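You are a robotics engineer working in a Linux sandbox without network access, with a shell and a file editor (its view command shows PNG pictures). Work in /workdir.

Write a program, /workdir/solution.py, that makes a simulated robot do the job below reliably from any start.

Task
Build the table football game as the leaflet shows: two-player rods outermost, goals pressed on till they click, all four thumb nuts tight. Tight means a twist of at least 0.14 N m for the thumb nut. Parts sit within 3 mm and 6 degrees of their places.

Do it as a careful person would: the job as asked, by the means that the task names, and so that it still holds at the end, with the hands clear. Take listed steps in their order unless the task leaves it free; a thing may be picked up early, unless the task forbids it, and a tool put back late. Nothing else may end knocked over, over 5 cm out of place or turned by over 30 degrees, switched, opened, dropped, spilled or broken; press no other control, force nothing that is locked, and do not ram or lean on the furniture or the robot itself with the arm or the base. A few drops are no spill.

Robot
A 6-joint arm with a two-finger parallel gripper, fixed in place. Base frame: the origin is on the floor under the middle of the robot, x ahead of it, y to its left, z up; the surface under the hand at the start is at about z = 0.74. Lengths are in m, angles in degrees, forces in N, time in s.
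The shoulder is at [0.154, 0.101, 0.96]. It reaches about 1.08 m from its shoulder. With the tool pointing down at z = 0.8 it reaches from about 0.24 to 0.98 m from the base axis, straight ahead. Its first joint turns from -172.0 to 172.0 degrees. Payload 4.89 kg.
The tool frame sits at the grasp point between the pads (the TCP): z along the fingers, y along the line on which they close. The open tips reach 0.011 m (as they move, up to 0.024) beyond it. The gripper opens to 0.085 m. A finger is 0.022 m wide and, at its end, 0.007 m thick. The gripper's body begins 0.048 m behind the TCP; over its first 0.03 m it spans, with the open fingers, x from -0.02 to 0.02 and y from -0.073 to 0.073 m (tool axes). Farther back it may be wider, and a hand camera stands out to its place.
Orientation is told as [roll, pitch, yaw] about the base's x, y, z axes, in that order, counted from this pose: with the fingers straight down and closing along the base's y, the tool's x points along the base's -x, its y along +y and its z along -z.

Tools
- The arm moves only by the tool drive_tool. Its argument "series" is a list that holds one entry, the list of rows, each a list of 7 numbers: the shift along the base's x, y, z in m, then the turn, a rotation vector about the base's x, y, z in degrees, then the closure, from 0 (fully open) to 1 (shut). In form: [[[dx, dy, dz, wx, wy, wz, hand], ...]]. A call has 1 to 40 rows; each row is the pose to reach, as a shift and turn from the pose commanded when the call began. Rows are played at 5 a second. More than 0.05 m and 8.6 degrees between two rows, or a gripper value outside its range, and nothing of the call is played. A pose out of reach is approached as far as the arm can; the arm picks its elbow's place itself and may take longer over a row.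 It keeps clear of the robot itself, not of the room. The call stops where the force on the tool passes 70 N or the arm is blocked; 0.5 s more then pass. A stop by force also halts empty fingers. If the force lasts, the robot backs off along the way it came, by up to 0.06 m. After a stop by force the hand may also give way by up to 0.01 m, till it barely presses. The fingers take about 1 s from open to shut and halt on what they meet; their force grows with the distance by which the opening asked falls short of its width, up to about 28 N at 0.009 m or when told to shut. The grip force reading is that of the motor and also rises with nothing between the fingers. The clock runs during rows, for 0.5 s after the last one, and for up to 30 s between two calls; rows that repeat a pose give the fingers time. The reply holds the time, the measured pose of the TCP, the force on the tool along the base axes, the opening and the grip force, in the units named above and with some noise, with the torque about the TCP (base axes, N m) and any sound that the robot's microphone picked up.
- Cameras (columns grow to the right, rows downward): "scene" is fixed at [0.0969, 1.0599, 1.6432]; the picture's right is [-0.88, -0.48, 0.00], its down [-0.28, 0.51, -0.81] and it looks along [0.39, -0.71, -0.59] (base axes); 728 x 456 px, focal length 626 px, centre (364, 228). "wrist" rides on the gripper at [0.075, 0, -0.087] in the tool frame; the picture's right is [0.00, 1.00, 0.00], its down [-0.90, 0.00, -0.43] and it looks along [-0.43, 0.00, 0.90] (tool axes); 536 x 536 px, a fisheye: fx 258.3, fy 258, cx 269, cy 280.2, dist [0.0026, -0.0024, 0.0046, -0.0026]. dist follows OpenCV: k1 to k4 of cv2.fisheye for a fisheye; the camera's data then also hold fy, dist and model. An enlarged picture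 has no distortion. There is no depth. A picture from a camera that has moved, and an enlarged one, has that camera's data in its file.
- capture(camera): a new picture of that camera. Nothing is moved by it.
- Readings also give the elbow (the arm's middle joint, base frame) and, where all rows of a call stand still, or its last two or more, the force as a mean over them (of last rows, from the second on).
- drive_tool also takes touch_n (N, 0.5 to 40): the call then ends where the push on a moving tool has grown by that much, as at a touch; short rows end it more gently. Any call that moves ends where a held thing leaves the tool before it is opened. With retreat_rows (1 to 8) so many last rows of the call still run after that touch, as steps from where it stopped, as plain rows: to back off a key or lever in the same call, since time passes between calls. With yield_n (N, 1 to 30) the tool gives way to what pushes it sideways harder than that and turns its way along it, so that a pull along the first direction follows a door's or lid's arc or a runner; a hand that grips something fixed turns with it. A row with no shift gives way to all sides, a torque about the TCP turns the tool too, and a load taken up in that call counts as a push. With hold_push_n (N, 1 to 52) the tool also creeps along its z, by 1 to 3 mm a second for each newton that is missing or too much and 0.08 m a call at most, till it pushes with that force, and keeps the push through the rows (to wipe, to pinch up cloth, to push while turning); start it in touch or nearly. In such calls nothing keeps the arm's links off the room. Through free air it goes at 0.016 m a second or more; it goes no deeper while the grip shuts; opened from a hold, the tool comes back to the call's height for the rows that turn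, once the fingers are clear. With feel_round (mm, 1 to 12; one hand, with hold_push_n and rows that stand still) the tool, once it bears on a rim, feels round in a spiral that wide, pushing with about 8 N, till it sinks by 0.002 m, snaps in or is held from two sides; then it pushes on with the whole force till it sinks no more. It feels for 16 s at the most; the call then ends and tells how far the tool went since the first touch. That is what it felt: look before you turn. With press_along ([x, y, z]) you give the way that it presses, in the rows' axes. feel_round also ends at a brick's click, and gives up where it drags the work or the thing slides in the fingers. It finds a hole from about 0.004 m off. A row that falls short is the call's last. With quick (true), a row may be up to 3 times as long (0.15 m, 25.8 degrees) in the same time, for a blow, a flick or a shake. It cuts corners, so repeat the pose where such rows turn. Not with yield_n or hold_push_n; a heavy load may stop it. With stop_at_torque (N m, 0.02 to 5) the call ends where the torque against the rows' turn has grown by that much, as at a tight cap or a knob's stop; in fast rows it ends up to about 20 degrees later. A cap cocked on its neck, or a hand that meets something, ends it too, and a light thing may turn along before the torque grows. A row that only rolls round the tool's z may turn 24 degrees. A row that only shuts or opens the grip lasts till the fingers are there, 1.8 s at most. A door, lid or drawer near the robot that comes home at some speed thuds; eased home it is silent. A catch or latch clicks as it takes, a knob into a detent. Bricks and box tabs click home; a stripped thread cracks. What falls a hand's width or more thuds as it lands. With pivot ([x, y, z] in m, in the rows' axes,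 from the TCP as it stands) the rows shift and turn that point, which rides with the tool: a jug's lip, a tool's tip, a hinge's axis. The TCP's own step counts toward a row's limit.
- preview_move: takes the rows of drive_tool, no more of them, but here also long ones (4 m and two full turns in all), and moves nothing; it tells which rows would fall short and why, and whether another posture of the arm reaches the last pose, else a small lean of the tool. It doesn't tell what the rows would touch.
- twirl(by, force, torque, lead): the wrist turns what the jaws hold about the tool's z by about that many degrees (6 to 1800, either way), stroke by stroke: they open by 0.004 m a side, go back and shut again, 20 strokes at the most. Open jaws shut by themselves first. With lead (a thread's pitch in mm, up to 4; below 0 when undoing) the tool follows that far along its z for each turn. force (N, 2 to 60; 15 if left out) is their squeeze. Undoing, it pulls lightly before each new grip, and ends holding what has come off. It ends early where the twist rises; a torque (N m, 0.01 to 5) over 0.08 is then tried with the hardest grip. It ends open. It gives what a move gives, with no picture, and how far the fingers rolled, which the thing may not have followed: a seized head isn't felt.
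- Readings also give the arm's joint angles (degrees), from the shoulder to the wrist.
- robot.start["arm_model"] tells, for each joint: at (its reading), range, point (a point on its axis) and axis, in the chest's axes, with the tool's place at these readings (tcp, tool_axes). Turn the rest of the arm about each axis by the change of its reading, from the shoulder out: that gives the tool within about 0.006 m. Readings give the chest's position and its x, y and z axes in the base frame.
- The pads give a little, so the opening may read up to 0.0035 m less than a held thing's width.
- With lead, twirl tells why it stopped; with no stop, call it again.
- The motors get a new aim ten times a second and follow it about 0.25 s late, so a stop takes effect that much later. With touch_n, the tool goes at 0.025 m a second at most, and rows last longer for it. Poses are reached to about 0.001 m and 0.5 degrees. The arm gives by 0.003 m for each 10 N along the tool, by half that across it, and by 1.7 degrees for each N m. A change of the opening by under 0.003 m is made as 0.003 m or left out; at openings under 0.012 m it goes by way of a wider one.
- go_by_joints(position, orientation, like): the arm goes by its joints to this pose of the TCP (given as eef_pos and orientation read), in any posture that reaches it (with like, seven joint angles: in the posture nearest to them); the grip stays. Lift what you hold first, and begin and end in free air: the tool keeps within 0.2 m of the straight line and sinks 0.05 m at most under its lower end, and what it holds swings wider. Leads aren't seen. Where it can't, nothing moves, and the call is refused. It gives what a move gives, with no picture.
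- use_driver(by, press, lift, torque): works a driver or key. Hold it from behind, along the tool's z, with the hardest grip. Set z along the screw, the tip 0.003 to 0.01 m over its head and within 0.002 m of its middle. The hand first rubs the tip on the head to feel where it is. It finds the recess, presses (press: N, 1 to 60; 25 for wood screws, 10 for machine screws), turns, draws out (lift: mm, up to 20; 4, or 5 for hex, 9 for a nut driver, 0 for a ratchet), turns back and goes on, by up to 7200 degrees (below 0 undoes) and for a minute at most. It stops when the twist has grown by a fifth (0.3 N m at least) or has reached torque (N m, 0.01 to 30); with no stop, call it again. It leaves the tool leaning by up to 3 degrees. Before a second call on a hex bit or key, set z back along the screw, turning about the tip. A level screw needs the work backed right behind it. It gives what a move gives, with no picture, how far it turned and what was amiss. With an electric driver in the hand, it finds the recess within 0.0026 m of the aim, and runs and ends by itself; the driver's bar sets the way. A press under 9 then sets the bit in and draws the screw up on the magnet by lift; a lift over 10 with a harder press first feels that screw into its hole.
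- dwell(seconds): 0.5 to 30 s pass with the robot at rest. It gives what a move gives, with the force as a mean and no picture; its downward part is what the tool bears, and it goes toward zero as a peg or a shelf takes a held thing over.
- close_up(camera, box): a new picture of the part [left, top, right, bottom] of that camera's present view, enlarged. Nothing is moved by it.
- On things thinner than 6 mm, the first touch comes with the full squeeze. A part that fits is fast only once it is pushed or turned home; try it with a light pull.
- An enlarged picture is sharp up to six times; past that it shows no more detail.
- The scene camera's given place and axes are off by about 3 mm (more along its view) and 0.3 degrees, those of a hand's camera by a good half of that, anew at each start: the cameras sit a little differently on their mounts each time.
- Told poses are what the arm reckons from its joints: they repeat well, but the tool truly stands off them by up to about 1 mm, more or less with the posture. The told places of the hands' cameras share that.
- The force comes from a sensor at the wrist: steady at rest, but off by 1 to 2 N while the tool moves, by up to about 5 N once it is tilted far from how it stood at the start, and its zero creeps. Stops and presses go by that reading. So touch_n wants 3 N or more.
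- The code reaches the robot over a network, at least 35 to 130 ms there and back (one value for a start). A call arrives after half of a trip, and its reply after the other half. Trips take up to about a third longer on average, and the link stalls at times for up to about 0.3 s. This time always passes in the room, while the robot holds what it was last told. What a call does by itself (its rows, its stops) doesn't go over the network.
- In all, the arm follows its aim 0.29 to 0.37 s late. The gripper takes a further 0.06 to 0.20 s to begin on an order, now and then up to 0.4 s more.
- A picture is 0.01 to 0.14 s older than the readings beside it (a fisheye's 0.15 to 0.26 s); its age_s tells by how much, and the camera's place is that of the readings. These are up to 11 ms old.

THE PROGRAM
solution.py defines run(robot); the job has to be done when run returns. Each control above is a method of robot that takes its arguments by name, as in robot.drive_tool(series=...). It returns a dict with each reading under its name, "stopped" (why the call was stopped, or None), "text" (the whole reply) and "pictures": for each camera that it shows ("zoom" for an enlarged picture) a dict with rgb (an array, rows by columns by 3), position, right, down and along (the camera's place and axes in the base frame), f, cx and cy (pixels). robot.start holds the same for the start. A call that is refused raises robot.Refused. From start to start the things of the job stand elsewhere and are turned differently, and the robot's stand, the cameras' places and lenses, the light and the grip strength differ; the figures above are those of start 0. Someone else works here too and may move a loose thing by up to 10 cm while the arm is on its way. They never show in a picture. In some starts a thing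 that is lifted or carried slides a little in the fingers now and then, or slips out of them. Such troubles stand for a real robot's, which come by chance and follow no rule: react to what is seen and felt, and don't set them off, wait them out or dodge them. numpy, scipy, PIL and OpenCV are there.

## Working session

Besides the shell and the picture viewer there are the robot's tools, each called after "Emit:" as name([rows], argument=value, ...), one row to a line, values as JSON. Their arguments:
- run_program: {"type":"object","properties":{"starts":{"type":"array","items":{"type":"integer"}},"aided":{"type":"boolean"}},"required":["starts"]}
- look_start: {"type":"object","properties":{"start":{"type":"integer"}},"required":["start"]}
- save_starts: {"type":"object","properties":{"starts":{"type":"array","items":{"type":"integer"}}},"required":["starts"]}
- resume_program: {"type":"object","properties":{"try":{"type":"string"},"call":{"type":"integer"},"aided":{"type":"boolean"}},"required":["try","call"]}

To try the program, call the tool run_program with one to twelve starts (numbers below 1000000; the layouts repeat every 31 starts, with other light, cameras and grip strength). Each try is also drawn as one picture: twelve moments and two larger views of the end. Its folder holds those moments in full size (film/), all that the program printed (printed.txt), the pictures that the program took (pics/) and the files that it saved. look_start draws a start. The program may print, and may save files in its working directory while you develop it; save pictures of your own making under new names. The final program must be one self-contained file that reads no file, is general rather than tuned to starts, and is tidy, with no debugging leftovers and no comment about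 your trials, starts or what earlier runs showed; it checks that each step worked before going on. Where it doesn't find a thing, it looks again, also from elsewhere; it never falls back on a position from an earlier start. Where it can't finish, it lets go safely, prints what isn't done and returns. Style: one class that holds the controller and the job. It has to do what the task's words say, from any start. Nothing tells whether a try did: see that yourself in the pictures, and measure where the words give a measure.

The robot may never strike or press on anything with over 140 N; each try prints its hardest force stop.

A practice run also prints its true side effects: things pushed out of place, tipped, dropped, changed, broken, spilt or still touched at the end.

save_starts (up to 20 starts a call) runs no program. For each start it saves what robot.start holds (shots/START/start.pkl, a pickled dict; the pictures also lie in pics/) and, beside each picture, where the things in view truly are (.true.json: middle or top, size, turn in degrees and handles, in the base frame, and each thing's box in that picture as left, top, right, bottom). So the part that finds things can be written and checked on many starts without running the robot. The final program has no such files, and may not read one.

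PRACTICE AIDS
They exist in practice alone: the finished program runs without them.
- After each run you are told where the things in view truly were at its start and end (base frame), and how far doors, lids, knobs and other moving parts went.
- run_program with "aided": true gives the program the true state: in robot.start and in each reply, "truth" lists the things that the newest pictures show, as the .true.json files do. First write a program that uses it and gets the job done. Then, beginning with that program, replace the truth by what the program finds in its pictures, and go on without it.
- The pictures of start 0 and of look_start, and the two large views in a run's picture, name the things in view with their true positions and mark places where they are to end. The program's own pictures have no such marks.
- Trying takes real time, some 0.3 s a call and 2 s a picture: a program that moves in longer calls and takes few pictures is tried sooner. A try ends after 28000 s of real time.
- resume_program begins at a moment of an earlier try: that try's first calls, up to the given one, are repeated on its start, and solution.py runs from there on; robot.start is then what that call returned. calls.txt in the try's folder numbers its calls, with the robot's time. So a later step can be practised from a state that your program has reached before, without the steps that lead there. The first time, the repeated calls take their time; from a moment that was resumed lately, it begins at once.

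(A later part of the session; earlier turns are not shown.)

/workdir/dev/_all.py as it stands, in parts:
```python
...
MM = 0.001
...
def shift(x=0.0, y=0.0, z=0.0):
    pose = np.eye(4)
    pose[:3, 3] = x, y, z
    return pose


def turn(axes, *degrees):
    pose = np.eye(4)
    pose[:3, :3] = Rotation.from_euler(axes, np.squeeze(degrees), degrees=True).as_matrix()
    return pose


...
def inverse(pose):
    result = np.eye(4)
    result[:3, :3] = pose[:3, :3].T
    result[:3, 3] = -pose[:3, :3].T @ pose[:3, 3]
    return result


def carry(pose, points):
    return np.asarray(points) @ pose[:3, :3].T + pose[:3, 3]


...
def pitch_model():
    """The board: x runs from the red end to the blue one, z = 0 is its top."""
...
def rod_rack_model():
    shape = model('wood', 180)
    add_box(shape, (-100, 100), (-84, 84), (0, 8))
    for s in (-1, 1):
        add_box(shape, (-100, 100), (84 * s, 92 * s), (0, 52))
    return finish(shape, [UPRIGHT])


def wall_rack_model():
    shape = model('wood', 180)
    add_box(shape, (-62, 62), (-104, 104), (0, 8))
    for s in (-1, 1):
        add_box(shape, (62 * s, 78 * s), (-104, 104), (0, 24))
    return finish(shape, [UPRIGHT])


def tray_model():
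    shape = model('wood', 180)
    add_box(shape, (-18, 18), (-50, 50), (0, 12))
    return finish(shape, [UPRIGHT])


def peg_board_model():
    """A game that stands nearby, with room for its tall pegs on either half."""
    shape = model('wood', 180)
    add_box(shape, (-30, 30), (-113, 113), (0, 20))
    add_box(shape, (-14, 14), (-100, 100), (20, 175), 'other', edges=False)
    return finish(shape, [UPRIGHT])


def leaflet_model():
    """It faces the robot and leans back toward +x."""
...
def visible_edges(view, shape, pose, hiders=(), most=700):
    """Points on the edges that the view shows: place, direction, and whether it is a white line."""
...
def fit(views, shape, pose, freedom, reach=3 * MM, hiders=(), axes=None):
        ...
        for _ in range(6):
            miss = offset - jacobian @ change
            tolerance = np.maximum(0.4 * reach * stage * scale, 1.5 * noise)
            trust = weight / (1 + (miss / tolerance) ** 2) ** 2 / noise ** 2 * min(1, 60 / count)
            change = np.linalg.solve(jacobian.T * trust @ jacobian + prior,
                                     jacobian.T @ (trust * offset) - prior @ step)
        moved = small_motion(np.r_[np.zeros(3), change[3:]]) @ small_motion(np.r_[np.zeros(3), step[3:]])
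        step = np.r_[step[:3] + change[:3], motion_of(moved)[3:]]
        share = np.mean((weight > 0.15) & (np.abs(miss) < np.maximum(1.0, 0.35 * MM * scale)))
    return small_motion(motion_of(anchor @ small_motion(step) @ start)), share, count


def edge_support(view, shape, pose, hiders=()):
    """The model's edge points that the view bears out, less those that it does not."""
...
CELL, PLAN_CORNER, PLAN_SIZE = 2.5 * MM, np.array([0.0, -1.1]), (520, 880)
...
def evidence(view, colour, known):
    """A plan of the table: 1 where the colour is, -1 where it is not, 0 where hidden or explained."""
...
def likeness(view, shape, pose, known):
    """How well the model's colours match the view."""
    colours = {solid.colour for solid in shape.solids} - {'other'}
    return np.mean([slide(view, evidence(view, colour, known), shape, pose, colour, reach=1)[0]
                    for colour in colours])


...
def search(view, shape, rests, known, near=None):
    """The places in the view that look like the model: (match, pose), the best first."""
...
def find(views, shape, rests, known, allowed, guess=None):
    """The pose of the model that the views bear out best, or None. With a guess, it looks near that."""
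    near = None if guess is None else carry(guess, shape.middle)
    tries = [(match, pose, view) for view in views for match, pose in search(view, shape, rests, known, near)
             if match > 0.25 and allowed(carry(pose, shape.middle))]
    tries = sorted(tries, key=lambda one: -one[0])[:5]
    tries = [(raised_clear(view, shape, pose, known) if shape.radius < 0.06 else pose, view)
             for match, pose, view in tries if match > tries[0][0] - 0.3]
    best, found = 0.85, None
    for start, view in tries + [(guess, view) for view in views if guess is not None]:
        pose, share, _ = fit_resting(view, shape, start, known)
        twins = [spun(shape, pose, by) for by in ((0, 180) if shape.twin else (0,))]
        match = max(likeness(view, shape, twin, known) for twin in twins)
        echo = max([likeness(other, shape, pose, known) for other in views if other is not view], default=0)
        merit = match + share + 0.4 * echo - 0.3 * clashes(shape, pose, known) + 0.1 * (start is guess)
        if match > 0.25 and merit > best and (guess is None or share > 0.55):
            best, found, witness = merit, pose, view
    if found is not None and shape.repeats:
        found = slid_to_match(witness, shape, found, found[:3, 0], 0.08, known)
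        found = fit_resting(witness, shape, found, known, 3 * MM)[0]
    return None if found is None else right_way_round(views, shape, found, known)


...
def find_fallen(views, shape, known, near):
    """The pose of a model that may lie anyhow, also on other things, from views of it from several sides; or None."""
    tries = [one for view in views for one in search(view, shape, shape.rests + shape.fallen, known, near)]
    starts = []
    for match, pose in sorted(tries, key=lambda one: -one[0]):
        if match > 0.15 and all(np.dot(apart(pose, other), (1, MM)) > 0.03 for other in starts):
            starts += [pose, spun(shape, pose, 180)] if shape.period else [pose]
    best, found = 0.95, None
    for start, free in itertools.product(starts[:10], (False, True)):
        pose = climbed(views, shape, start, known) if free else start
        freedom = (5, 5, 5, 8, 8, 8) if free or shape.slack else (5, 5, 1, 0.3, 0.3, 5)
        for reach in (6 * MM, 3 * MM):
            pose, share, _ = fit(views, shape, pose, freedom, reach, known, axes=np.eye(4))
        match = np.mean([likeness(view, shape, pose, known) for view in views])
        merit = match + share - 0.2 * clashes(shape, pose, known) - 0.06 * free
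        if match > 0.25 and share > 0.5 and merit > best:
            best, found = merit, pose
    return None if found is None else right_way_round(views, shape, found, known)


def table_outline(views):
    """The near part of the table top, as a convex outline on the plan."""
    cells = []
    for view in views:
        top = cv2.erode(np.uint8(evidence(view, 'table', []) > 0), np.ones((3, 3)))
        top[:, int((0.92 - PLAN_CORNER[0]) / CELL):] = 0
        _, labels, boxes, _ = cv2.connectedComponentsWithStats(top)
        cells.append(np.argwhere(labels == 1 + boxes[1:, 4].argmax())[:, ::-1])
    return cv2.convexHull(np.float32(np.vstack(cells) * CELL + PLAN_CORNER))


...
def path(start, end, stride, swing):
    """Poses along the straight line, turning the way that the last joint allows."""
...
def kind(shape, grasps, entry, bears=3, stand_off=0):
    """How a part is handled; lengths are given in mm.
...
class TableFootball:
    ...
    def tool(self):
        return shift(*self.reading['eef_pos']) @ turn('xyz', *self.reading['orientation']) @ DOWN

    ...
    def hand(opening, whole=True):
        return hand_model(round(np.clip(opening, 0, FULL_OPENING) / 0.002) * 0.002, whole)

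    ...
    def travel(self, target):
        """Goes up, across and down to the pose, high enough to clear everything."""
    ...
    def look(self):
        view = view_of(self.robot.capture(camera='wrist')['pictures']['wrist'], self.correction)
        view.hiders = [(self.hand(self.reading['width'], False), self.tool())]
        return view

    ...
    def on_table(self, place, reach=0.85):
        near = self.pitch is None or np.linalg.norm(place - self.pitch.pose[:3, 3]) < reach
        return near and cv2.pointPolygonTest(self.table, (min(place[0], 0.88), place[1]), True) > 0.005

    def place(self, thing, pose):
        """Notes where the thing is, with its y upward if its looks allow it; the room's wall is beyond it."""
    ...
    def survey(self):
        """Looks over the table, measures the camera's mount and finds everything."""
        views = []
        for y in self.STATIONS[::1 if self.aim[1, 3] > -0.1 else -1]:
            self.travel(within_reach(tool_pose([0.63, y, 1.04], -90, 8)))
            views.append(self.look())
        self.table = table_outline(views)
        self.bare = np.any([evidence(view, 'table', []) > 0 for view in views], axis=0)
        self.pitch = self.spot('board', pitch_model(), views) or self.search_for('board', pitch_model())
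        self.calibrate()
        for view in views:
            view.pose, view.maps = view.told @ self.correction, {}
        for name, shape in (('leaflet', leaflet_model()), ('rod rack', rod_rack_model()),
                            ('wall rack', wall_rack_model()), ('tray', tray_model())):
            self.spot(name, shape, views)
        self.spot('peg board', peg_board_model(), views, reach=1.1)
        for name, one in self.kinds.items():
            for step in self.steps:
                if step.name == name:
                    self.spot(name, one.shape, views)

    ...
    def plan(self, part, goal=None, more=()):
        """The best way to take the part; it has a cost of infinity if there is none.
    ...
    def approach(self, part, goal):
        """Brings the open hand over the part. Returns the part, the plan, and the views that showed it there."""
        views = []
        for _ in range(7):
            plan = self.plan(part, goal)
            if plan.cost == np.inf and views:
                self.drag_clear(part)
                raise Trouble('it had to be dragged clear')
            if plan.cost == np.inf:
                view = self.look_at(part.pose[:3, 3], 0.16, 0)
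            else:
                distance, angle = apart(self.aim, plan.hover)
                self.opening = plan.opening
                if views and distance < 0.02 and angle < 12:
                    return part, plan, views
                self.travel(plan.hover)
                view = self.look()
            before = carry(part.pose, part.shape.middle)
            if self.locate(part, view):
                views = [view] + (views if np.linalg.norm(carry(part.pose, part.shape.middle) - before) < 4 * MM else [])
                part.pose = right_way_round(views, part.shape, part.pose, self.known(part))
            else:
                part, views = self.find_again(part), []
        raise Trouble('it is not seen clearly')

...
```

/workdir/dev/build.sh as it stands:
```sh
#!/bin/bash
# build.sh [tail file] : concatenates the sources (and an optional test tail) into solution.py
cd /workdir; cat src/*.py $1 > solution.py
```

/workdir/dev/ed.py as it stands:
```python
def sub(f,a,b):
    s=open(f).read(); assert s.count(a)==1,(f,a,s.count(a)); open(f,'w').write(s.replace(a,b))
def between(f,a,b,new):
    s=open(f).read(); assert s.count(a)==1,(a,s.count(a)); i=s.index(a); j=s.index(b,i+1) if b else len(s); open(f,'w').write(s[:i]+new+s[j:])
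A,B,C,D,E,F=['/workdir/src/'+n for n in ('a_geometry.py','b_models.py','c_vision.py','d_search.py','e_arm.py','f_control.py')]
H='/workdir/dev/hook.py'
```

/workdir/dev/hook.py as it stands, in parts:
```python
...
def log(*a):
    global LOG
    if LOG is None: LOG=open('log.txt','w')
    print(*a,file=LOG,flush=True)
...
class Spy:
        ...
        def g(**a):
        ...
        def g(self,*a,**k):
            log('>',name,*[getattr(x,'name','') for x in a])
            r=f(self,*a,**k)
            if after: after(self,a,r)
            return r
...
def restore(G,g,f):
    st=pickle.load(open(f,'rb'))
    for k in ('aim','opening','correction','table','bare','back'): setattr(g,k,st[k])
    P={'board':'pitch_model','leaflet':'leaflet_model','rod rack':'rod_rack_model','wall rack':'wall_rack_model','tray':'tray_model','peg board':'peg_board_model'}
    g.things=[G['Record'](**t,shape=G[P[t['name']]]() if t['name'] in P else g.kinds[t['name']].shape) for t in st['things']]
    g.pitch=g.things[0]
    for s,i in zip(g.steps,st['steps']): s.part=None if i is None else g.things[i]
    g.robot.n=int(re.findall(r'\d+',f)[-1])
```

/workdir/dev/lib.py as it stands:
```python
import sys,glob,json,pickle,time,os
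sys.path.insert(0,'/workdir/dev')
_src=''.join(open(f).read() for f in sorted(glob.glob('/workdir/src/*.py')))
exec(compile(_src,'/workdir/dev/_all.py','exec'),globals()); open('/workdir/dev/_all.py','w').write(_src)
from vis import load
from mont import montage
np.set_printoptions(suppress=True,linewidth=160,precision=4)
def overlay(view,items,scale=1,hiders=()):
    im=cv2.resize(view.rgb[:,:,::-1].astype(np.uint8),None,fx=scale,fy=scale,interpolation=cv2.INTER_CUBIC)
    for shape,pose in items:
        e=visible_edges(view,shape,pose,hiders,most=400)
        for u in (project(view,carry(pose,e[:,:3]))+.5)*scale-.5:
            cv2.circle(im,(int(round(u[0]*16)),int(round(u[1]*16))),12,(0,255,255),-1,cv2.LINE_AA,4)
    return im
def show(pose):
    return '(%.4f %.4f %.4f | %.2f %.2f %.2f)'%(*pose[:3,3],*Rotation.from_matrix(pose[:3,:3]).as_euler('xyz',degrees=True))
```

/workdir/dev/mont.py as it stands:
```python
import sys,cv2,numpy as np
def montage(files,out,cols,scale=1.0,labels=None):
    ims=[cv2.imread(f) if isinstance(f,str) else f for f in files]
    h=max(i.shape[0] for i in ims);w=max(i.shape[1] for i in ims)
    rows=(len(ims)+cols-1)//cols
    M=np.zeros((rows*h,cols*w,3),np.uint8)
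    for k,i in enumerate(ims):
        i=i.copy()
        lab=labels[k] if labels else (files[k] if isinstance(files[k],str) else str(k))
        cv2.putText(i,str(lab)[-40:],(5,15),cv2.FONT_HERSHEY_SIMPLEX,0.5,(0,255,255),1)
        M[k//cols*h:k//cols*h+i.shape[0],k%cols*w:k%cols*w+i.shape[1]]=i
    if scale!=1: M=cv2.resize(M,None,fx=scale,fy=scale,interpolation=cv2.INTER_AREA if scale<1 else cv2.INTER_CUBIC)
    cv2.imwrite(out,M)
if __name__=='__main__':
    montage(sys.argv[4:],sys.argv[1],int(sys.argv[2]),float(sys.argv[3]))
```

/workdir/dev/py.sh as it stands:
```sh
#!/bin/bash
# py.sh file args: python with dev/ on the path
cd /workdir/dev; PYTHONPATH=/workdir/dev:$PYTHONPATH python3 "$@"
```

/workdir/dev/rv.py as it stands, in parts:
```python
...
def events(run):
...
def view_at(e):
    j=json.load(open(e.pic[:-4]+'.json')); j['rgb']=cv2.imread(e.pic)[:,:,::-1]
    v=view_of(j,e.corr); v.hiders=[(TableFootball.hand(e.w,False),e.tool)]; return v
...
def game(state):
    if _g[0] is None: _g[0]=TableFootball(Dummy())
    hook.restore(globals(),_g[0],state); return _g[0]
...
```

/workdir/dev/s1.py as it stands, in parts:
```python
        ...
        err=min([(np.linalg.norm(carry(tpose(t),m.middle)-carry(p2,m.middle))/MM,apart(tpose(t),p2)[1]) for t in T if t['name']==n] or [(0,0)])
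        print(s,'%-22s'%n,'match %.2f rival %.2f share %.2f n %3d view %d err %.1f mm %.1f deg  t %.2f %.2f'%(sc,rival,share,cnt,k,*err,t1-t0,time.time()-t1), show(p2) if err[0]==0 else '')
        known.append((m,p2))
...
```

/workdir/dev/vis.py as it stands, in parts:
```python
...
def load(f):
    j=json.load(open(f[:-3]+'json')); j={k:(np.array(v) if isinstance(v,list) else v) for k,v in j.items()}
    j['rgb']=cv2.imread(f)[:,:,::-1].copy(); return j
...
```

```bash
cd /workdir && cat > /tmp/e7.py <<'EOF'
from ed import *
between(D,"def table_outline(",None,'''def table_bounds(views):
    """The lowest and the highest x and y of the table top's near part."""
    cells = []
    for view in views:
        top = cv2.erode(np.uint8(evidence(view, 'table', []) > 0), np.ones((3, 3)))
        top[:, int((0.92 - PLAN_CORNER[0]) / CELL):] = 0
        _, labels, boxes, _ = cv2.connectedComponentsWithStats(top)
        cells.append(np.argwhere(labels == 1 + boxes[1:, 4].argmax())[:, ::-1])
    return np.percentile(np.vstack(cells), (0, 100), axis=0) * CELL + PLAN_CORNER
''')
sub(F,"""        return near and cv2.pointPolygonTest(self.table, (min(place[0], 0.88), place[1]), True) > 0.005
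""","""        return near and (place[:2] > self.table[0]).all() and place[1] < self.table[1, 1]
""")
sub(F,"table_outline(views)","table_bounds(views)")
sub(H,"    P={'board'","    if g.table.ndim==3: g.table=np.percentile(g.table.reshape(-1,2),(0,100),axis=0)\n    P={'board'")
EOF
dev/py.sh /tmp/e7.py; cd runs/024_start41; ls v09[5-9]* v1[0-3]* f1* | tr '\n' ' '; python3 - <<'EOF'
import cv2,numpy as np
a=cv2.imread('f101.jpg'); b=cv2.imread('f111.jpg'); cv2.imwrite('/tmp/m.jpg',np.vstack([a,b]))
EOF
sed -n 905,945p ../024_start42/log.txt | cut -c1-150 | grep -v "^#\|view\|locate"
```

```text
f101.jpg f104.jpg f107.jpg f111.jpg f116.jpg f119.jpg f122.jpg f125.jpg f129.jpg v095.jpg v096.jpg v097.jpg v112.jpg v130.jpg v132.jpg v133.jpg v134.jpg v136.jpg v137.jpg    found (648.5 444.8 740.0 | -0.07 -0.17 -87.40) share 0.84 n 347
   found (647.7 444.6 740.2 | -0.06 -0.08 -87.35) share 0.89 n 333
   found (648.2 445.0 740.1 | -0.13 -0.15 -87.41) share 0.85 n 346
   found (646.7 444.5 740.6 | -0.09 -0.16 -87.41) share 0.86 n 323
   found (647.7 444.4 740.4 | -0.12 -0.25 -87.40) share 0.87 n 350
   found (647.1 444.5 740.8 | -0.12 -0.25 -87.29) share 0.87 n 333
   found (647.8 444.6 740.4 | -0.18 -0.32 -87.49) share 0.88 n 347
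TROUBLE it is not seen clearly
> recover
> do_step red score bar
> pick red score bar 
```

View /tmp/m.jpg

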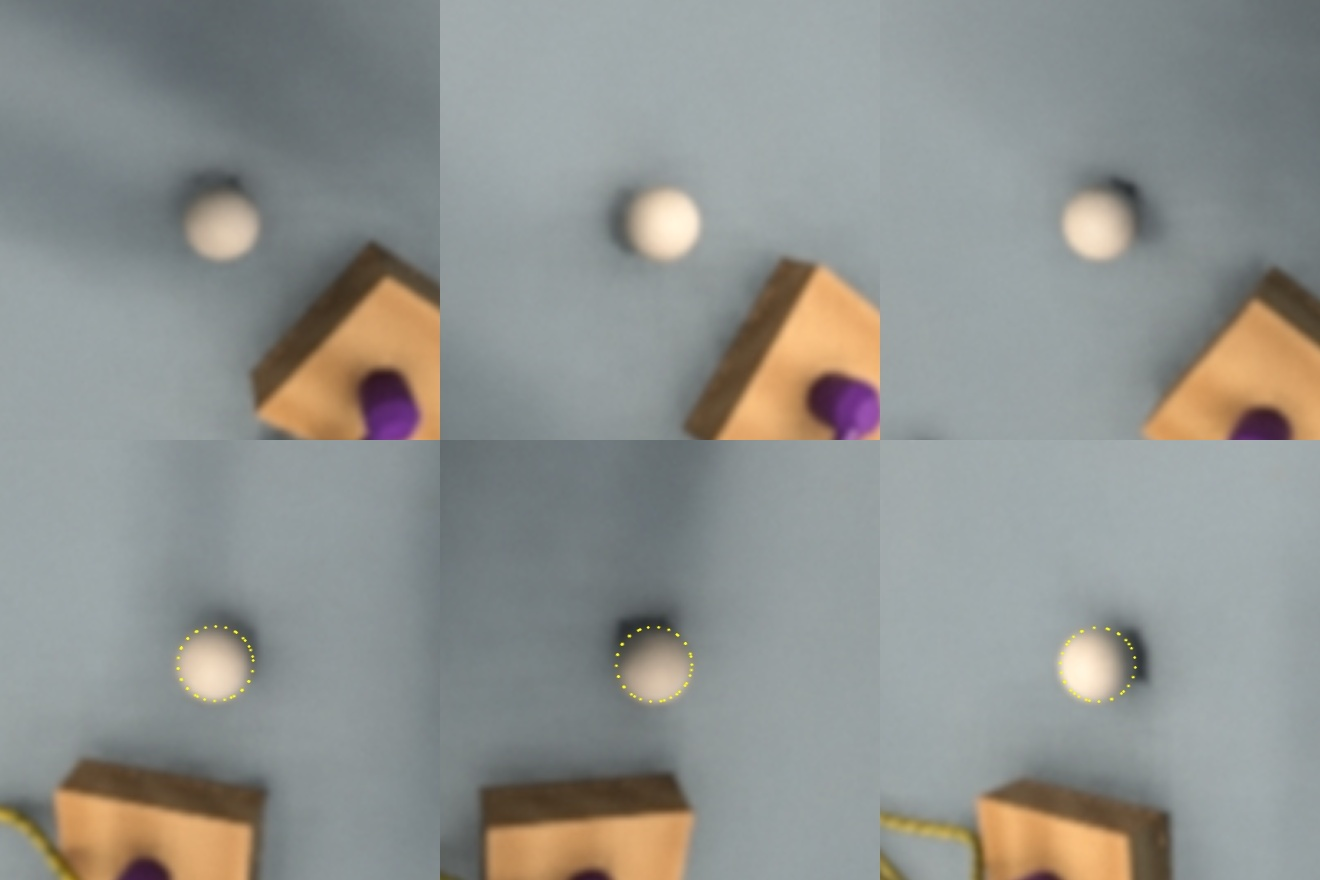

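```bash
cd /workdir && sed -n 900,950p runs/024_start42/log.txt | grep -E "drive|plan" | cut -c1-110; cat > /tmp/ball.py <<'EOF'
from rv import *
import lib
src=open('/workdir/dev/_all.py').read()
def variant(k):
    G={}; exec(src.replace("np.abs(miss) < np.maximum(1.0, 0.35 * MM * scale)","np.abs(miss) < np.maximum(%g, 0.35 * MM * scale)"%k),G); return G['fit']
fits=[variant(k) for k in (1,1.5,2)]
g=game('/workdir/runs/024_start45/state18.pkl'); sh=g.kinds['ball'].shape
P={'board':pitch_model(),'leaflet':leaflet_model(),'rod rack':rod_rack_model(),'wall rack':wall_rack_model(),'tray':tray_model(),'peg board':peg_board_model()}
for f in sorted(glob.glob('/workdir/runs/02*/fall*.pkl')):
    d=pickle.load(open(f,'rb'))
    if d['name']!='ball': continue
    known=[(P.get(n) or g.kinds[n].shape,p) for n,p in d['things']]
    views=[Record(**{**v,'rgb':v['rgb'].astype(np.float32)},hiders=[(g.hand(.085,False),v['tool'])],maps={}) for v in d['views']]
    tr=sorted([one for v in views for one in search(v,sh,sh.rests,known,d['near']) if np.linalg.norm(one[1][:2,3]-d['near'][:2])<.03],key=lambda o:-o[0])
    if not tr: print(f[14:],'none'); continue
    out=[]
    for F_ in fits:
        p=tr[0][1]
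        for reach in (6*MM,3*MM): p,s,_=F_(views,sh,p,(5,5,1,.3,.3,5),reach,known,axes=np.eye(4))
        out.append(s)
    print(f[14:],p[:3,3].round(3),'match %.2f'%np.mean([likeness(v,sh,p,known) for v in views]),np.round(out,2),d['result'] is not None)
EOF
dev/py.sh /tmp/ball.py; grep -h -A3 "locate ball" runs/02[14]*/log.txt | grep -iE "found" | awk '{print $(NF-2), $1}' | sort | uniq -c | tr '\n' ';' | sed 's/  */ /g'
```

```text
#473 t1509.5 drive 23 {'quick': True} [620.0, 443.6, 850.2] [-0.1, 0.3, 2.7] F [-0.43, 0.71, 0.26] T [-0.15, -
#475 t1513.5 drive 13 {'quick': True} [599.4, 442.4, 841.6] [-0.3, -29.9, 2.9] F [0.5, 2.04, 1.37] T [-0.29, 0
#477 t1517.9 drive 14 {'quick': True} [619.4, 443.6, 849.8] [-0.1, 0.0, 2.5] F [-0.56, 0.43, 0.47] T [-0.01, -
#479 t1522.3 drive 12 {'quick': True} [599.0, 443.0, 841.2] [-0.2, -29.7, 2.6] F [0.61, 1.81, 1.61] T [-0.22, 
#481 t1526.3 drive 11 {'quick': True} [614.8, 443.4, 851.3] [-0.1, -10.1, 2.6] F [0.05, 0.7, 0.61] T [-0.14, -
#483 t1531.0 drive 12 {'quick': True} [598.3, 442.2, 841.4] [-0.3, -29.8, 2.8] F [0.71, 1.62, 1.45] T [-0.22, 
#485 t1535.6 drive 11 {'quick': True} [615.3, 444.0, 851.4] [-0.4, -10.0, 2.9] F [-0.28, 0.5, 0.59] T [-0.05, 
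#487 t1539.6 drive 8  [615.3, 444.1, 881.6] [-0.4, -10.0, 2.9] F [-0.3, 0.26, 0.67] T [-0.1, -0.06, -0.02] w33
#488 t1542.6 drive 11 {'quick': True} [598.5, 442.5, 841.6] [-0.1, -29.9, 2.8] F [0.35, 1.85, 1.02] T [-0.23, 
#490 t1546.3 drive 11 {'quick': True} [615.1, 443.7, 851.8] [-0.5, -9.9, 2.5] F [-0.33, 0.09, 0.54] T [-0.01, 
020_start11/fall127.pkl [0.918 0.459 0.739] match 0.66 [0.68 0.85 0.9 ] True
020_start11/fall132.pkl [0.918 0.459 0.74 ] match 0.62 [0.63 0.74 0.8 ] True
020_start11/fall138.pkl [0.917 0.459 0.739] match 0.64 [0.69 0.79 0.85] True
020_start11/fall143.pkl [0.917 0.458 0.74 ] match 0.65 [0.71 0.81 0.91] True
020_start14/fall139.pkl none
020_start14/fall142.pkl none
020_start14/fall145.pkl none
020_start14/fall150.pkl [0.417 0.324 0.739] match 0.73 [0.75 0.86 0.91] True
020_start14/fall156.pkl [0.417 0.324 0.739] match 0.76 [0.76 0.82 0.85] True
020_start16/fall136.pkl [0.561 0.107 0.74 ] match 0.76 [0.95 0.96 0.97] True
020_start9/fall1004.pkl none
020_start9/fall117.pkl [0.8   0.334 0.739] match 0.71 [0.88 1.   1.  ] True
020_start9/fall126.pkl none
020_start9/fall129.pkl none
020_start9/fall132.pkl none
020_start9/fall139.pkl none
020_start9/fall143.pkl none
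020_start9/fall149.pkl none
020_start9/fall153.pkl [0.895 0.67  0.74 ] match 0.14 [0.27 0.34 0.39] False
020_start9/fall158.pkl none
020_start9/fall162.pkl none
020_start9/fall165.pkl none
020_start9/fall168.pkl none
020_start9/fall172.pkl none
020_start9/fall175.pkl none
020_start9/fall178.pkl none
020_start9/fall181.pkl none
020_start9/fall184.pkl none
020_start9/fall188.pkl none
020_start9/fall191.pkl none
020_start9/fall196.pkl none
020_start9/fall200.pkl none
020_start9/fall207.pkl none
020_start9/fall211.pkl none
020_start9/fall214.pkl none
020_start9/fall217.pkl none
020_start9/fall221.pkl none
020_start9/fall224.pkl none
020_start9/fall227.pkl none
020_start9/fall230.pkl none
020_start9/fall234.pkl none
020_start9/fall240.pkl none
020_start9/fall244.pkl none
020_start9/fall247.pkl none
020_start9/fall250.pkl none
020_start9/fall254.pkl none
020_start9/fall259.pkl none
020_start9/fall263.pkl none
020_start9/fall266.pkl none
020_start9/fall269.pkl none
020_start9/fall273.pkl none
020_start9/fall276.pkl none
020_start9/fall279.pkl none
020_start9/fall282.pkl none
020_start9/fall286.pkl none
020_start9/fall289.pkl none
020_start9/fall295.pkl none
020_start9/fall298.pkl none
020_start9/fall301.pkl none
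020_start9/fall304.pkl none
020_start9/fall307.pkl none
020_start9/fall313.pkl none
020_start9/fall317.pkl [0.732 0.682 0.74 ] match 0.17 [0.24 0.27 0.31] True
020_start9/fall323.pkl none
020_start9/fall327.pkl none
020_start9/fall332.pkl none
020_start9/fall335.pkl none
020_start9/fall339.pkl none
020_start9/fall342.pkl none
020_start9/fall345.pkl none
020_start9/fall348.pkl none
020_start9/fall352.pkl none
020_start9/fall355.pkl none
020_start9/fall358.pkl none
020_start9/fall361.pkl none
020_start9/fall365.pkl none
020_start9/fall368.pkl none
020_start9/fall374.pkl none
020_start9/fall380.pkl none
020_start9/fall384.pkl none
020_start9/fall388.pkl none
020_start9/fall391.pkl none
020_start9/fall394.pkl none
020_start9/fall397.pkl none
020_start9/fall400.pkl none
020_start9/fall404.pkl none
020_start9/fall407.pkl none
020_start9/fall411.pkl none
020_start9/fall414.pkl none
020_start9/fall417.pkl none
020_start9/fall421.pkl none
020_start9/fall425.pkl none
020_start9/fall429.pkl none
020_start9/fall435.pkl none
020_start9/fall439.pkl none
020_start9/fall442.pkl none
020_start9/fall446.pkl none
020_start9/fall449.pkl none
020_start9/fall452.pkl none
020_start9/fall456.pkl none
020_start9/fall459.pkl none
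020_start9/fall462.pkl none
020_start9/fall465.pkl none
020_start9/fall468.pkl none
020_start9/fall472.pkl none
020_start9/fall475.pkl none
020_start9/fall478.pkl none
020_start9/fall482.pkl none
020_start9/fall490.pkl none
020_start9/fall494.pkl none
020_start9/fall498.pkl none
020_start9/fall501.pkl none
020_start9/fall504.pkl none
020_start9/fall507.pkl none
020_start9/fall511.pkl none
020_start9/fall514.pkl none
020_start9/fall517.pkl none
020_start9/fall520.pkl none
020_start9/fall523.pkl none
020_start9/fall527.pkl none
020_start9/fall530.pkl none
020_start9/fall536.pkl none
020_start9/fall539.pkl none
020_start9/fall545.pkl none
020_start9/fall552.pkl none
020_start9/fall557.pkl none
020_start9/fall561.pkl none
020_start9/fall564.pkl none
020_start9/fall567.pkl none
020_start9/fall570.pkl none
020_start9/fall574.pkl none
020_start9/fall577.pkl none
020_start9/fall580.pkl none
020_start9/fall583.pkl none
020_start9/fall586.pkl none
020_start9/fall590.pkl none
020_start9/fall593.pkl none
020_start9/fall597.pkl none
020_start9/fall601.pkl none
020_start9/fall608.pkl none
020_start9/fall612.pkl none
020_start9/fall616.pkl none
020_start9/fall619.pkl none
020_start9/fall622.pkl none
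020_start9/fall625.pkl none
020_start9/fall629.pkl none
020_start9/fall632.pkl none
020_start9/fall635.pkl none
020_start9/fall638.pkl none
020_start9/fall641.pkl none
020_start9/fall645.pkl none
020_start9/fall648.pkl none
020_start9/fall651.pkl none
020_start9/fall654.pkl none
020_start9/fall664.pkl none
020_start9/fall668.pkl none
020_start9/fall671.pkl none
020_start9/fall674.pkl none
020_start9/fall678.pkl none
020_start9/fall681.pkl none
020_start9/fall684.pkl none
020_start9/fall687.pkl none
020_start9/fall691.pkl none
020_start9/fall696.pkl none
020_start9/fall700.pkl none
020_start9/fall703.pkl none
020_start9/fall707.pkl none
020_start9/fall710.pkl none
020_start9/fall713.pkl none
020_start9/fall718.pkl none
020_start9/fall724.pkl none
020_start9/fall728.pkl none
020_start9/fall733.pkl none
020_start9/fall736.pkl none
020_start9/fall740.pkl none
020_start9/fall743.pkl none
020_start9/fall746.pkl none
020_start9/fall749.pkl none
020_start9/fall753.pkl none
020_start9/fall756.pkl none
020_start9/fall759.pkl none
020_start9/fall762.pkl none
020_start9/fall766.pkl none
020_start9/fall769.pkl none
020_start9/fall772.pkl none
020_start9/fall782.pkl none
020_start9/fall786.pkl none
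020_start9/fall789.pkl none
020_start9/fall792.pkl none
020_start9/fall795.pkl none
020_start9/fall799.pkl none
020_start9/fall802.pkl none
020_start9/fall805.pkl none
020_start9/fall808.pkl none
020_start9/fall812.pkl none
020_start9/fall815.pkl none
020_start9/fall818.pkl none
020_start9/fall821.pkl none
020_start9/fall825.pkl none
020_start9/fall829.pkl none
020_start9/fall837.pkl none
020_start9/fall841.pkl none
020_start9/fall844.pkl none
020_start9/fall847.pkl none
020_start9/fall851.pkl none
020_start9/fall854.pkl none
020_start9/fall857.pkl none
020_start9/fall861.pkl none
020_start9/fall864.pkl none
020_start9/fall870.pkl none
020_start9/fall873.pkl none
020_start9/fall877.pkl none
020_start9/fall880.pkl none
020_start9/fall884.pkl none
020_start9/fall888.pkl none
020_start9/fall892.pkl none
020_start9/fall896.pkl none
020_start9/fall899.pkl none
020_start9/fall902.pkl none
020_start9/fall906.pkl none
020_start9/fall909.pkl none
020_start9/fall912.pkl none
020_start9/fall915.pkl none
020_start9/fall919.pkl none
020_start9/fall922.pkl none
020_start9/fall925.pkl none
020_start9/fall928.pkl none
020_start9/fall931.pkl none
020_start9/fall937.pkl none
020_start9/fall943.pkl none
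020_start9/fall947.pkl none
020_start9/fall954.pkl none
020_start9/fall957.pkl none
020_start9/fall961.pkl none
020_start9/fall965.pkl none
020_start9/fall969.pkl none
020_start9/fall972.pkl none
020_start9/fall975.pkl none
020_start9/fall979.pkl none
020_start9/fall982.pkl none
020_start9/fall985.pkl none
020_start9/fall988.pkl none
020_start9/fall991.pkl none
020_start9/fall995.pkl none
020_start9/fall998.pkl none
021_start19/fall096.pkl none
021_start19/fall100.pkl none
021_start19/fall103.pkl none
021_start19/fall106.pkl none
021_start19/fall110.pkl [0.39  0.342 0.739] match 0.63 [0.64 0.7  0.74] True
024_start41/fall101.pkl [0.632 0.602 0.739] match 0.70 [0.49 0.55 0.6 ] False
024_start41/fall104.pkl none
024_start41/fall107.pkl none
024_start41/fall111.pkl [0.632 0.601 0.74 ] match 0.62 [0.51 0.61 0.64] True
024_start41/fall116.pkl [0.632 0.602 0.74 ] match 0.70 [0.49 0.56 0.59] False
024_start41/fall119.pkl [0.885 0.743 0.74 ] match 0.19 [0.27 0.3  0.37] False
024_start41/fall122.pkl none
024_start41/fall125.pkl none
024_start41/fall129.pkl [0.632 0.602 0.739] match 0.63 [0.54 0.65 0.69] True
024_start42/fall103.pkl [0.916 0.461 0.739] match 0.65 [0.67 0.77 0.82] True
 2 0.00 NOTFOUND; 1 0.50 NOTFOUND; 1 0.51 NOTFOUND; 2 0.55 found; 1 0.58 found; 1 0.61 found; 1 0.62 found; 1 0.65 found; 2 0.66 found; 5 0.68 found; 1 0.69 found; 3 0.70 found; 3 0.72 found; 1 0.74 found; 1 0.75 found; 2 0.82 found; 1 0.88 found; 1 0.90 found; 2 0.93 found; 1 0.97 found; 8 1.00 found;
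```

```bash
cd /workdir && cat > /tmp/e8.py <<'EOF'
from ed import *
sub(D,"(guess is None or share > 0.55)","(guess is None or share > 0.55 - 0.2 * shape.shaded)")
sub(D,"share > 0.5 and merit > best","share > 0.5 - 0.15 * shape.shaded and merit > best")
sub(F,"""                self.travel(plan.hover)
                view = self.look()
""","""                self.travel(plan.hover)
                if len(views) > 2:
                    return part, plan, views
                view = self.look()
""")
EOF
dev/py.sh /tmp/e8.py; python3 - <<'EOF'
import glob,re,collections,numpy as np
S=collections.defaultdict(list)
for f in glob.glob('/workdir/runs/02[134]_*/log.txt'):
    step=''
    for l in open(f):
        if l.startswith('> pick') or l.startswith('> do_step'): step=re.sub('red |blue |two-|three-','',' '.join(l.split()[2:]))
        m=re.match(r'\s+(found|preclose|held|off|board) .*share ([\d.]+) n (\d+)',l)
        if m and int(m[3])>25: S[m[1],step].append(float(m[2]))
for k in sorted(S): v=np.sort(S[k]); print(k,len(v),v[:5],'med',np.median(v))
EOF
sed -n 315,400p runs/024_start43/log.txt | grep -vE "^#|^>" | cut -c1-150
```

```text
('board', 'ball') 76 [0.77 0.79 0.79 0.8  0.8 ] med 0.87
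('board', 'end wall') 80 [0.93 0.94 0.96 0.97 0.98] med 1.0
('board', 'goal') 40 [0.93 0.96 0.97 0.97 0.98] med 1.0
('board', 'player rod') 160 [0.75 0.77 0.77 0.77 0.77] med 0.94
('board', 'score bar') 76 [0.61 0.62 0.73 0.74 0.75] med 0.94
('board', 'side wall') 80 [0.89 0.91 0.91 0.94 0.94] med 1.0
('board', 'thumb nut') 78 [0.62 0.68 0.7  0.71 0.72] med 0.94
('board', 'top rail') 78 [0.93 0.97 0.97 0.97 0.97] med 1.0
('found', 'ball') 39 [0.55 0.55 0.58 0.61 0.62] med 0.72
('found', 'end wall') 46 [0.77 0.82 0.83 0.84 0.84] med 0.91
('found', 'goal') 50 [0.69 0.71 0.72 0.73 0.75] med 0.865
('found', 'player rod') 87 [0.67 0.7  0.71 0.74 0.74] med 0.86
('found', 'score bar') 49 [0.82 0.83 0.83 0.84 0.85] med 0.89
('found', 'side wall') 40 [0.91 0.92 0.93 0.93 0.94] med 0.95
('found', 'thumb nut') 149 [0.64 0.65 0.65 0.68 0.71] med 0.85
('found', 'top rail') 39 [0.91 0.93 0.93 0.94 0.94] med 0.96
('held', 'ball') 35 [0.52 0.62 0.67 0.68 0.69] med 0.81
('held', 'end wall') 42 [0.85 0.85 0.86 0.87 0.87] med 0.91
('held', 'goal') 47 [0.78 0.82 0.82 0.83 0.85] med 0.89
('held', 'player rod') 80 [0.71 0.74 0.75 0.75 0.76] med 0.84
('held', 'score bar') 38 [0.67 0.69 0.7  0.71 0.73] med 0.8
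('held', 'side wall') 42 [0.62 0.76 0.83 0.84 0.84] med 0.92
('held', 'thumb nut') 78 [0.54 0.57 0.6  0.6  0.6 ] med 0.785
('held', 'top rail') 39 [0.83 0.84 0.85 0.86 0.92] med 0.94
('off', 'ball') 38 [0.74 0.89 0.94 1.   1.  ] med 1.0
('off', 'end wall') 40 [0.8  0.82 0.85 0.86 0.87] med 0.925
('off', 'player rod') 80 [0.53 0.57 0.6  0.61 0.64] med 0.74
('off', 'score bar') 38 [0.79 0.81 0.81 0.82 0.83] med 0.88
('off', 'side wall') 40 [0.92 0.93 0.93 0.94 0.94] med 0.96
('off', 'top rail') 39 [0.9  0.9  0.91 0.91 0.92] med 0.94
('preclose', 'ball') 37 [0.71 0.76 0.86 0.88 0.89] med 1.0
('preclose', 'end wall') 46 [0.78 0.81 0.84 0.85 0.85] med 0.92
('preclose', 'goal') 45 [0.72 0.73 0.74 0.75 0.77] med 0.93
('preclose', 'player rod') 87 [0.43 0.72 0.74 0.74 0.75] med 0.84
('preclose', 'score bar') 38 [0.7  0.81 0.82 0.82 0.82] med 0.875
('preclose', 'side wall') 40 [0.89 0.9  0.91 0.91 0.91] med 0.94
('preclose', 'thumb nut') 125 [0.   0.05 0.05 0.06 0.07] med 0.86
('preclose', 'top rail') 39 [0.8  0.85 0.88 0.89 0.89] med 0.93
SAVED 163 cpu 51
  view 30
   found (742.2 606.0 740.1 | 0.08 0.18 106.80) share 0.86 n 314
   plan cost 1.1 width 66.0 fits 1 tilt 10 (742.2 606.0 740.1 | 0.08 0.18 106.80)
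  view 31
   preclose (741.9 606.1 740.2 | -0.02 0.30 106.85) share 0.86 n 286
  view 32
TROUBLE it is the other way round
   held (4.0 0.0 29.4 | 180.00 10.00 0.00) share 0.86 n 314 slid 0.0 0.0 0.0 | -31.3 -0.0 -177.3
  view 33
   found (661.1 541.3 740.2 | -0.00 -0.01 179.79) share 0.85 n 365
   plan cost 0.0 width 66.0 fits 1 tilt 0 (661.1 541.3 740.2 | -0.00 -0.01 179.79)
  view 34
   preclose (660.3 541.3 739.9 | -0.00 0.06 179.81) share 0.75 n 272
  view 35
TROUBLE it is the other way round
   held (-0.3 0.0 29.7 | 180.00 0.00 0.00) share 0.85 n 365 slid 0.0 0.0 0.0 | -0.0 -0.0 -180.0
  view 36
TROUBLE it has slid in the fingers
   held (1.2 0.2 32.5 | 179.87 3.82 0.05) share 0.97 n 303 slid 1.5 0.2 2.8 | -0.1 3.8 0.1
  view 37
   held (1.3 0.1 32.6 | 179.86 3.93 -0.03) share 0.94 n 304 slid 0.1 -0.1 0.0 | -0.0 0.1 -0.1
   board (663.5 -58.3 759.7 | 0.01 -0.05 -89.92) share 1.00 n 362
   bears at 1.4
```

```bash
cd /workdir && sed -n '/^def right_way_round/,/^def clashes/p' src/d_search.py; cat > /tmp/tw.py <<'EOF'
from rv import *
import re
def truth(run):
    return None
rows=[]
for d in sorted(glob.glob('/workdir/runs/02[14]_start*')):
    run=os.path.basename(d)
    for e in events(run):
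        if 'goal' not in e.step or e.kind not in('found','preclose','held') or not e.pic: continue
        g=game(e.state); sh=g.kinds[e.step].shape; v=view_at(e)
        known=[(t.shape,t.pose) for t in g.things if t.name!=e.step]
        p=e.tool@e.pose if e.kind=='held' else e.pose
        m=shift(*sh.middle); tw=p@m@turn('z',180)@inverse(m)
        a,b=[(edge_support(v,sh,q,known),len(visible_edges(v,sh,q,known,5000)),likeness(v,sh,q,known)) for q in (p,tw)]
        eye=carry(inverse(p),v.pose[:3,3])
        rows.append('%s v%d %s %s eye %s  sup %.0f/%d vs %.0f/%d like %.2f %.2f'%(run[4:],e.n,e.step[:3],e.kind[:4],(eye*1000).round().astype(int),a[0],a[1],b[0],b[1],a[2],b[2]))
        if b[0]>a[0]-15 or run.endswith('43') : print(rows[-1])
print(len(rows))
EOF
dev/py.sh /tmp/tw.py; cd runs/024_start43; python3 - <<'EOF'
import cv2,numpy as np,glob
P=sorted(f for f in glob.glob('pics/*_wrist.png') if '000_' not in f)
cv2.imwrite('/tmp/m.jpg',np.vstack([np.hstack([cv2.resize(cv2.imread(P[k-1])[130:400,135:405],None,fx=1.7,fy=1.7) for k in r]) for r in ((30,31,32),(33,34,35))]))
EOF
```

```text
def right_way_round(views, shape, pose, known, doubt=0.0):
    """Tells a model's pose from its twin, which has to match better by the doubt."""
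    def merit(pose):
        return sum(edge_support(view, shape, fit_resting(view, shape, pose, known, 3 * MM)[0], known)
                   / (len(shape.edges) + len(shape.rounds)) + likeness(view, shape, pose, known) for view in views)

    if not shape.twin:
        return pose
    middle = shift(*shape.middle)
    twin = pose @ middle @ turn('z', 180) @ inverse(middle)
    views = [view for view in views if likeness(view, shape, pose, known) > 0.1]
    return twin if merit(twin) > merit(pose) + doubt else pose


def clashes(shape, pose, known):
start19 v31 red foun eye [ 73   2 198]  sup 188/363 vs 191/309 like 0.93 0.81
start31 v34 blu foun eye [ 76  -1 204]  sup 127/367 vs 159/313 like 0.96 0.84
start32 v29 blu foun eye [ 74  -1 204]  sup 164/367 vs 177/313 like 0.94 0.86
start34 v29 red foun eye [ 77  -1 204]  sup 171/367 vs 182/313 like 0.96 0.82
start34 v45 blu prec eye [-75   1 117]  sup 96/213 vs 130/296 like 0.27 0.22
start34 v46 blu held eye [ 75  -1 118]  sup 35/296 vs 27/228 like 0.33 0.20
start35 v32 red foun eye [ 73   0 201]  sup 155/366 vs 210/312 like 0.94 0.82
start35 v33 red prec eye [ 72   1 116]  sup 145/341 vs 134/273 like 0.64 0.50
start35 v35 blu foun eye [ 73   1 202]  sup 124/365 vs 171/311 like 0.90 0.79
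start37 v29 blu foun eye [  0 153 170]  sup 258/262 vs 258/262 like 0.93 0.93
start37 v30 blu foun eye [   0 -137  145]  sup 256/262 vs 256/262 like 0.93 0.93
start37 v31 blu foun eye [   0 -152  169]  sup 256/262 vs 256/262 like 0.93 0.92
start37 v32 blu prec eye [   0 -124   91]  sup 207/259 vs 207/259 like 0.64 0.64
start37 v33 blu foun eye [ 75  -1 199]  sup 206/367 vs 195/313 like 0.95 0.88
start38 v28 red foun eye [ 76   0 203]  sup 210/368 vs 198/314 like 0.94 0.82
start40 v29 blu foun eye [ 80  -2 201]  sup 144/367 vs 181/311 like 0.92 0.80
start41 v26 red foun eye [ 56   1 209]  sup 160/358 vs 197/310 like 0.94 0.87
start41 v27 red foun eye [ 78  -2 200]  sup 158/369 vs 212/313 like 0.94 0.81
start41 v28 red foun eye [133  -4 163]  sup 200/401 vs 235/323 like 0.94 0.73
start41 v29 red foun eye [ 78  -4 200]  sup 150/368 vs 199/312 like 0.93 0.81
start41 v31 red held eye [ 79  -2 116]  sup 155/318 vs 152/246 like 0.38 0.18
start41 v32 blu foun eye [  2 156 170]  sup 253/271 vs 253/271 like 0.93 0.93
start41 v33 blu prec eye [  3 128  88]  sup 192/258 vs 192/258 like 0.62 0.62
start43 v26 red foun eye [ 74  -1 201]  sup 225/365 vs 162/311 like 0.96 0.83
start43 v27 red prec eye [ 74  -2 117]  sup 258/342 vs 144/274 like 0.68 0.52
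start43 v28 red held eye [ 77  -1 118]  sup 215/300 vs 93/230 like 0.37 0.19
start43 v29 red held eye [ 78  -1 118]  sup 186/300 vs 67/230 like 0.40 0.19
start43 v30 blu foun eye [-103    2  187]  sup 187/314 vs 153/378 like 0.90 0.77
start43 v31 blu prec eye [-89   0 103]  sup 193/286 vs 257/406 like 0.68 0.53
start43 v32 blu held eye [ 88  -1 104]  sup 64/352 vs -13/232 like 0.46 0.29
start43 v33 blu foun eye [-72   1 202]  sup 200/311 vs 224/365 like 0.90 0.85
start43 v34 blu prec eye [-74   1 118]  sup 80/272 vs 170/340 like 0.71 0.56
start43 v35 blu held eye [ 73  -2 118]  sup -7/293 vs -0/225 like 0.34 0.24
start43 v36 blu held eye [ 81  -1 116]  sup 246/303 vs 119/231 like 0.58 0.34
start43 v37 blu held eye [ 81  -1 116]  sup 233/304 vs 111/232 like 0.62 0.41
start45 v30 red foun eye [ 76   1 200]  sup 172/365 vs 188/311 like 0.91 0.78
start46 v26 red foun eye [ 73   2 203]  sup 172/365 vs 192/311 like 0.93 0.81
start47 v26 red foun eye [ 73   1 202]  sup 179/365 vs 170/311 like 0.95 0.83
142
```

View /tmp/m.jpg

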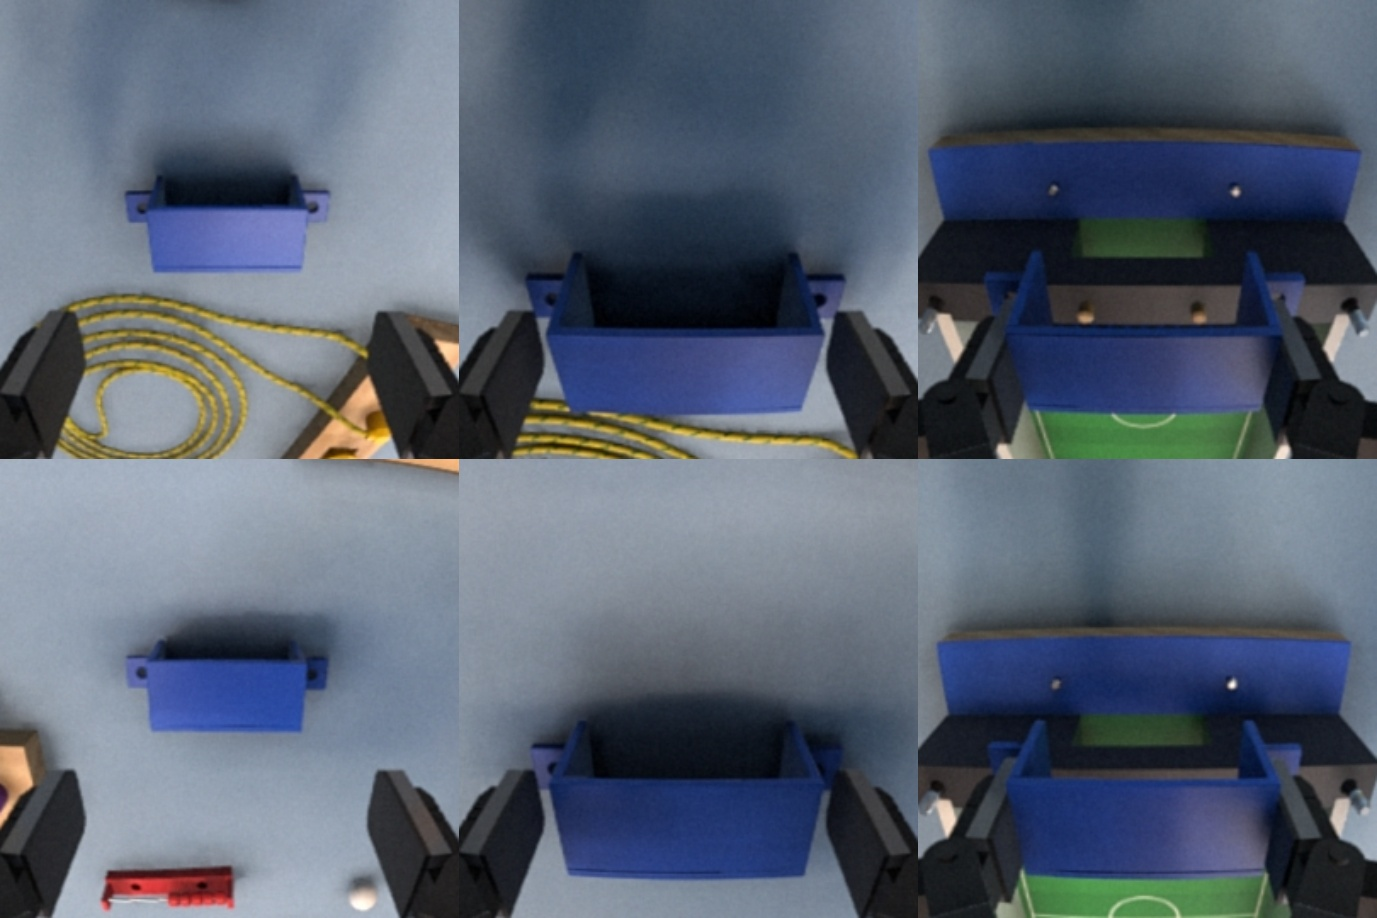

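```bash
cd /workdir && awk 'length>118{print FILENAME":"FNR": "$0}' src/*.py; python3 -m pyflakes --version 2>/dev/null; dev/build.sh; python3 - <<'EOF'
import ast,re
s=open('/workdir/solution.py').read(); t=ast.parse(s)
names=[n.name for n in ast.walk(t) if isinstance(n,ast.FunctionDef)]+[x.id for n in t.body if isinstance(n,ast.Assign) for a in n.targets for x in ast.walk(a) if isinstance(x,ast.Name)]
print([n for n in names if len(re.findall(r'\b'+n+r'\b',s))<2])
EOF
```

```text
src/e_arm.py:21:     last[:3, :3], fourth[:3, :3] = np.array([back, np.cross(pointing, back), pointing]).T, np.array([ahead, side, Z]).T
src/e_arm.py:80: def grip(width, holds, depth, floor, turns=(0, 180), slants=(), sides=(), squares=0, stance=UPRIGHT, cost=0, fits=True):
src/e_arm.py:183:              *[('thumb nut', STUD_X * s, STUD_Y * t, WALL + RAIL, 0) for s, t in ((1, 1), (-1, -1), (-1, 1), (1, -1))],
src/f_control.py:129:             pose = spot @ turn('xy', side, -10 * lean) @ tool_pose([0, 0, height + 0.02 * rise], yaw - 12) @ shift(x=-0.04)
src/f_control.py:270:         for start in [slid_to_match(view, shape, pose, tool[:3, 0], 0.02), *(tool @ slip @ self.held for slip in slips)]:
src/f_control.py:291:         freedom = (1.5, 1.5, 1.5, 1, 3 if part.shape.slack else 1, 1) if part.shape.period else (1.5, 1.5, 0.7, *[0.3] * 3)
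src/f_control.py:315:             if reachable(aside) and all(gap(*body, *other, 0) > -MM / 2 for pose in way for other in game for body in (
src/f_control.py:349:                     best = Record(cost=cost + extra, tool=tool, hover=hover, aside=aside, opening=opening, grasp=grasp)
src/f_control.py:372:         stances = [stance @ turn('z', yaw) for stance in part.shape.stances for yaw in range(0, 360, part.shape.period or 360)]
src/f_control.py:386:                     and any(reachable(tool) and self.has_room(tool, opening, known, 2 * MM) for tool, opening in tools))
src/f_control.py:392:         presses = itertools.product(range(-40, 41, 10), range(-5, 40, 5), (0, 4, 7), range(0, 360, 30), (0, FULL_OPENING))
src/f_control.py:394:             tip = 0.011 * np.sign(-lean), -opening / 2 - 0.0035 if opening else 0.007 * np.sign(slant), tip_reach(opening)
src/f_control.py:440:                 views = [view] + (views if np.linalg.norm(carry(part.pose, part.shape.middle) - before) < 4 * MM else [])
src/f_control.py:508:             stance = shift(z=0.01 - carry(self.tool() @ self.held, part.shape.corners)[:, 2].min()) @ self.tool() @ self.held
src/f_control.py:514:         for spot in itertools.islice((spot for spot in spots if self.can_set(spot @ inverse(self.held), self.grasp, known)), 24):
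['run', '__init__']
```

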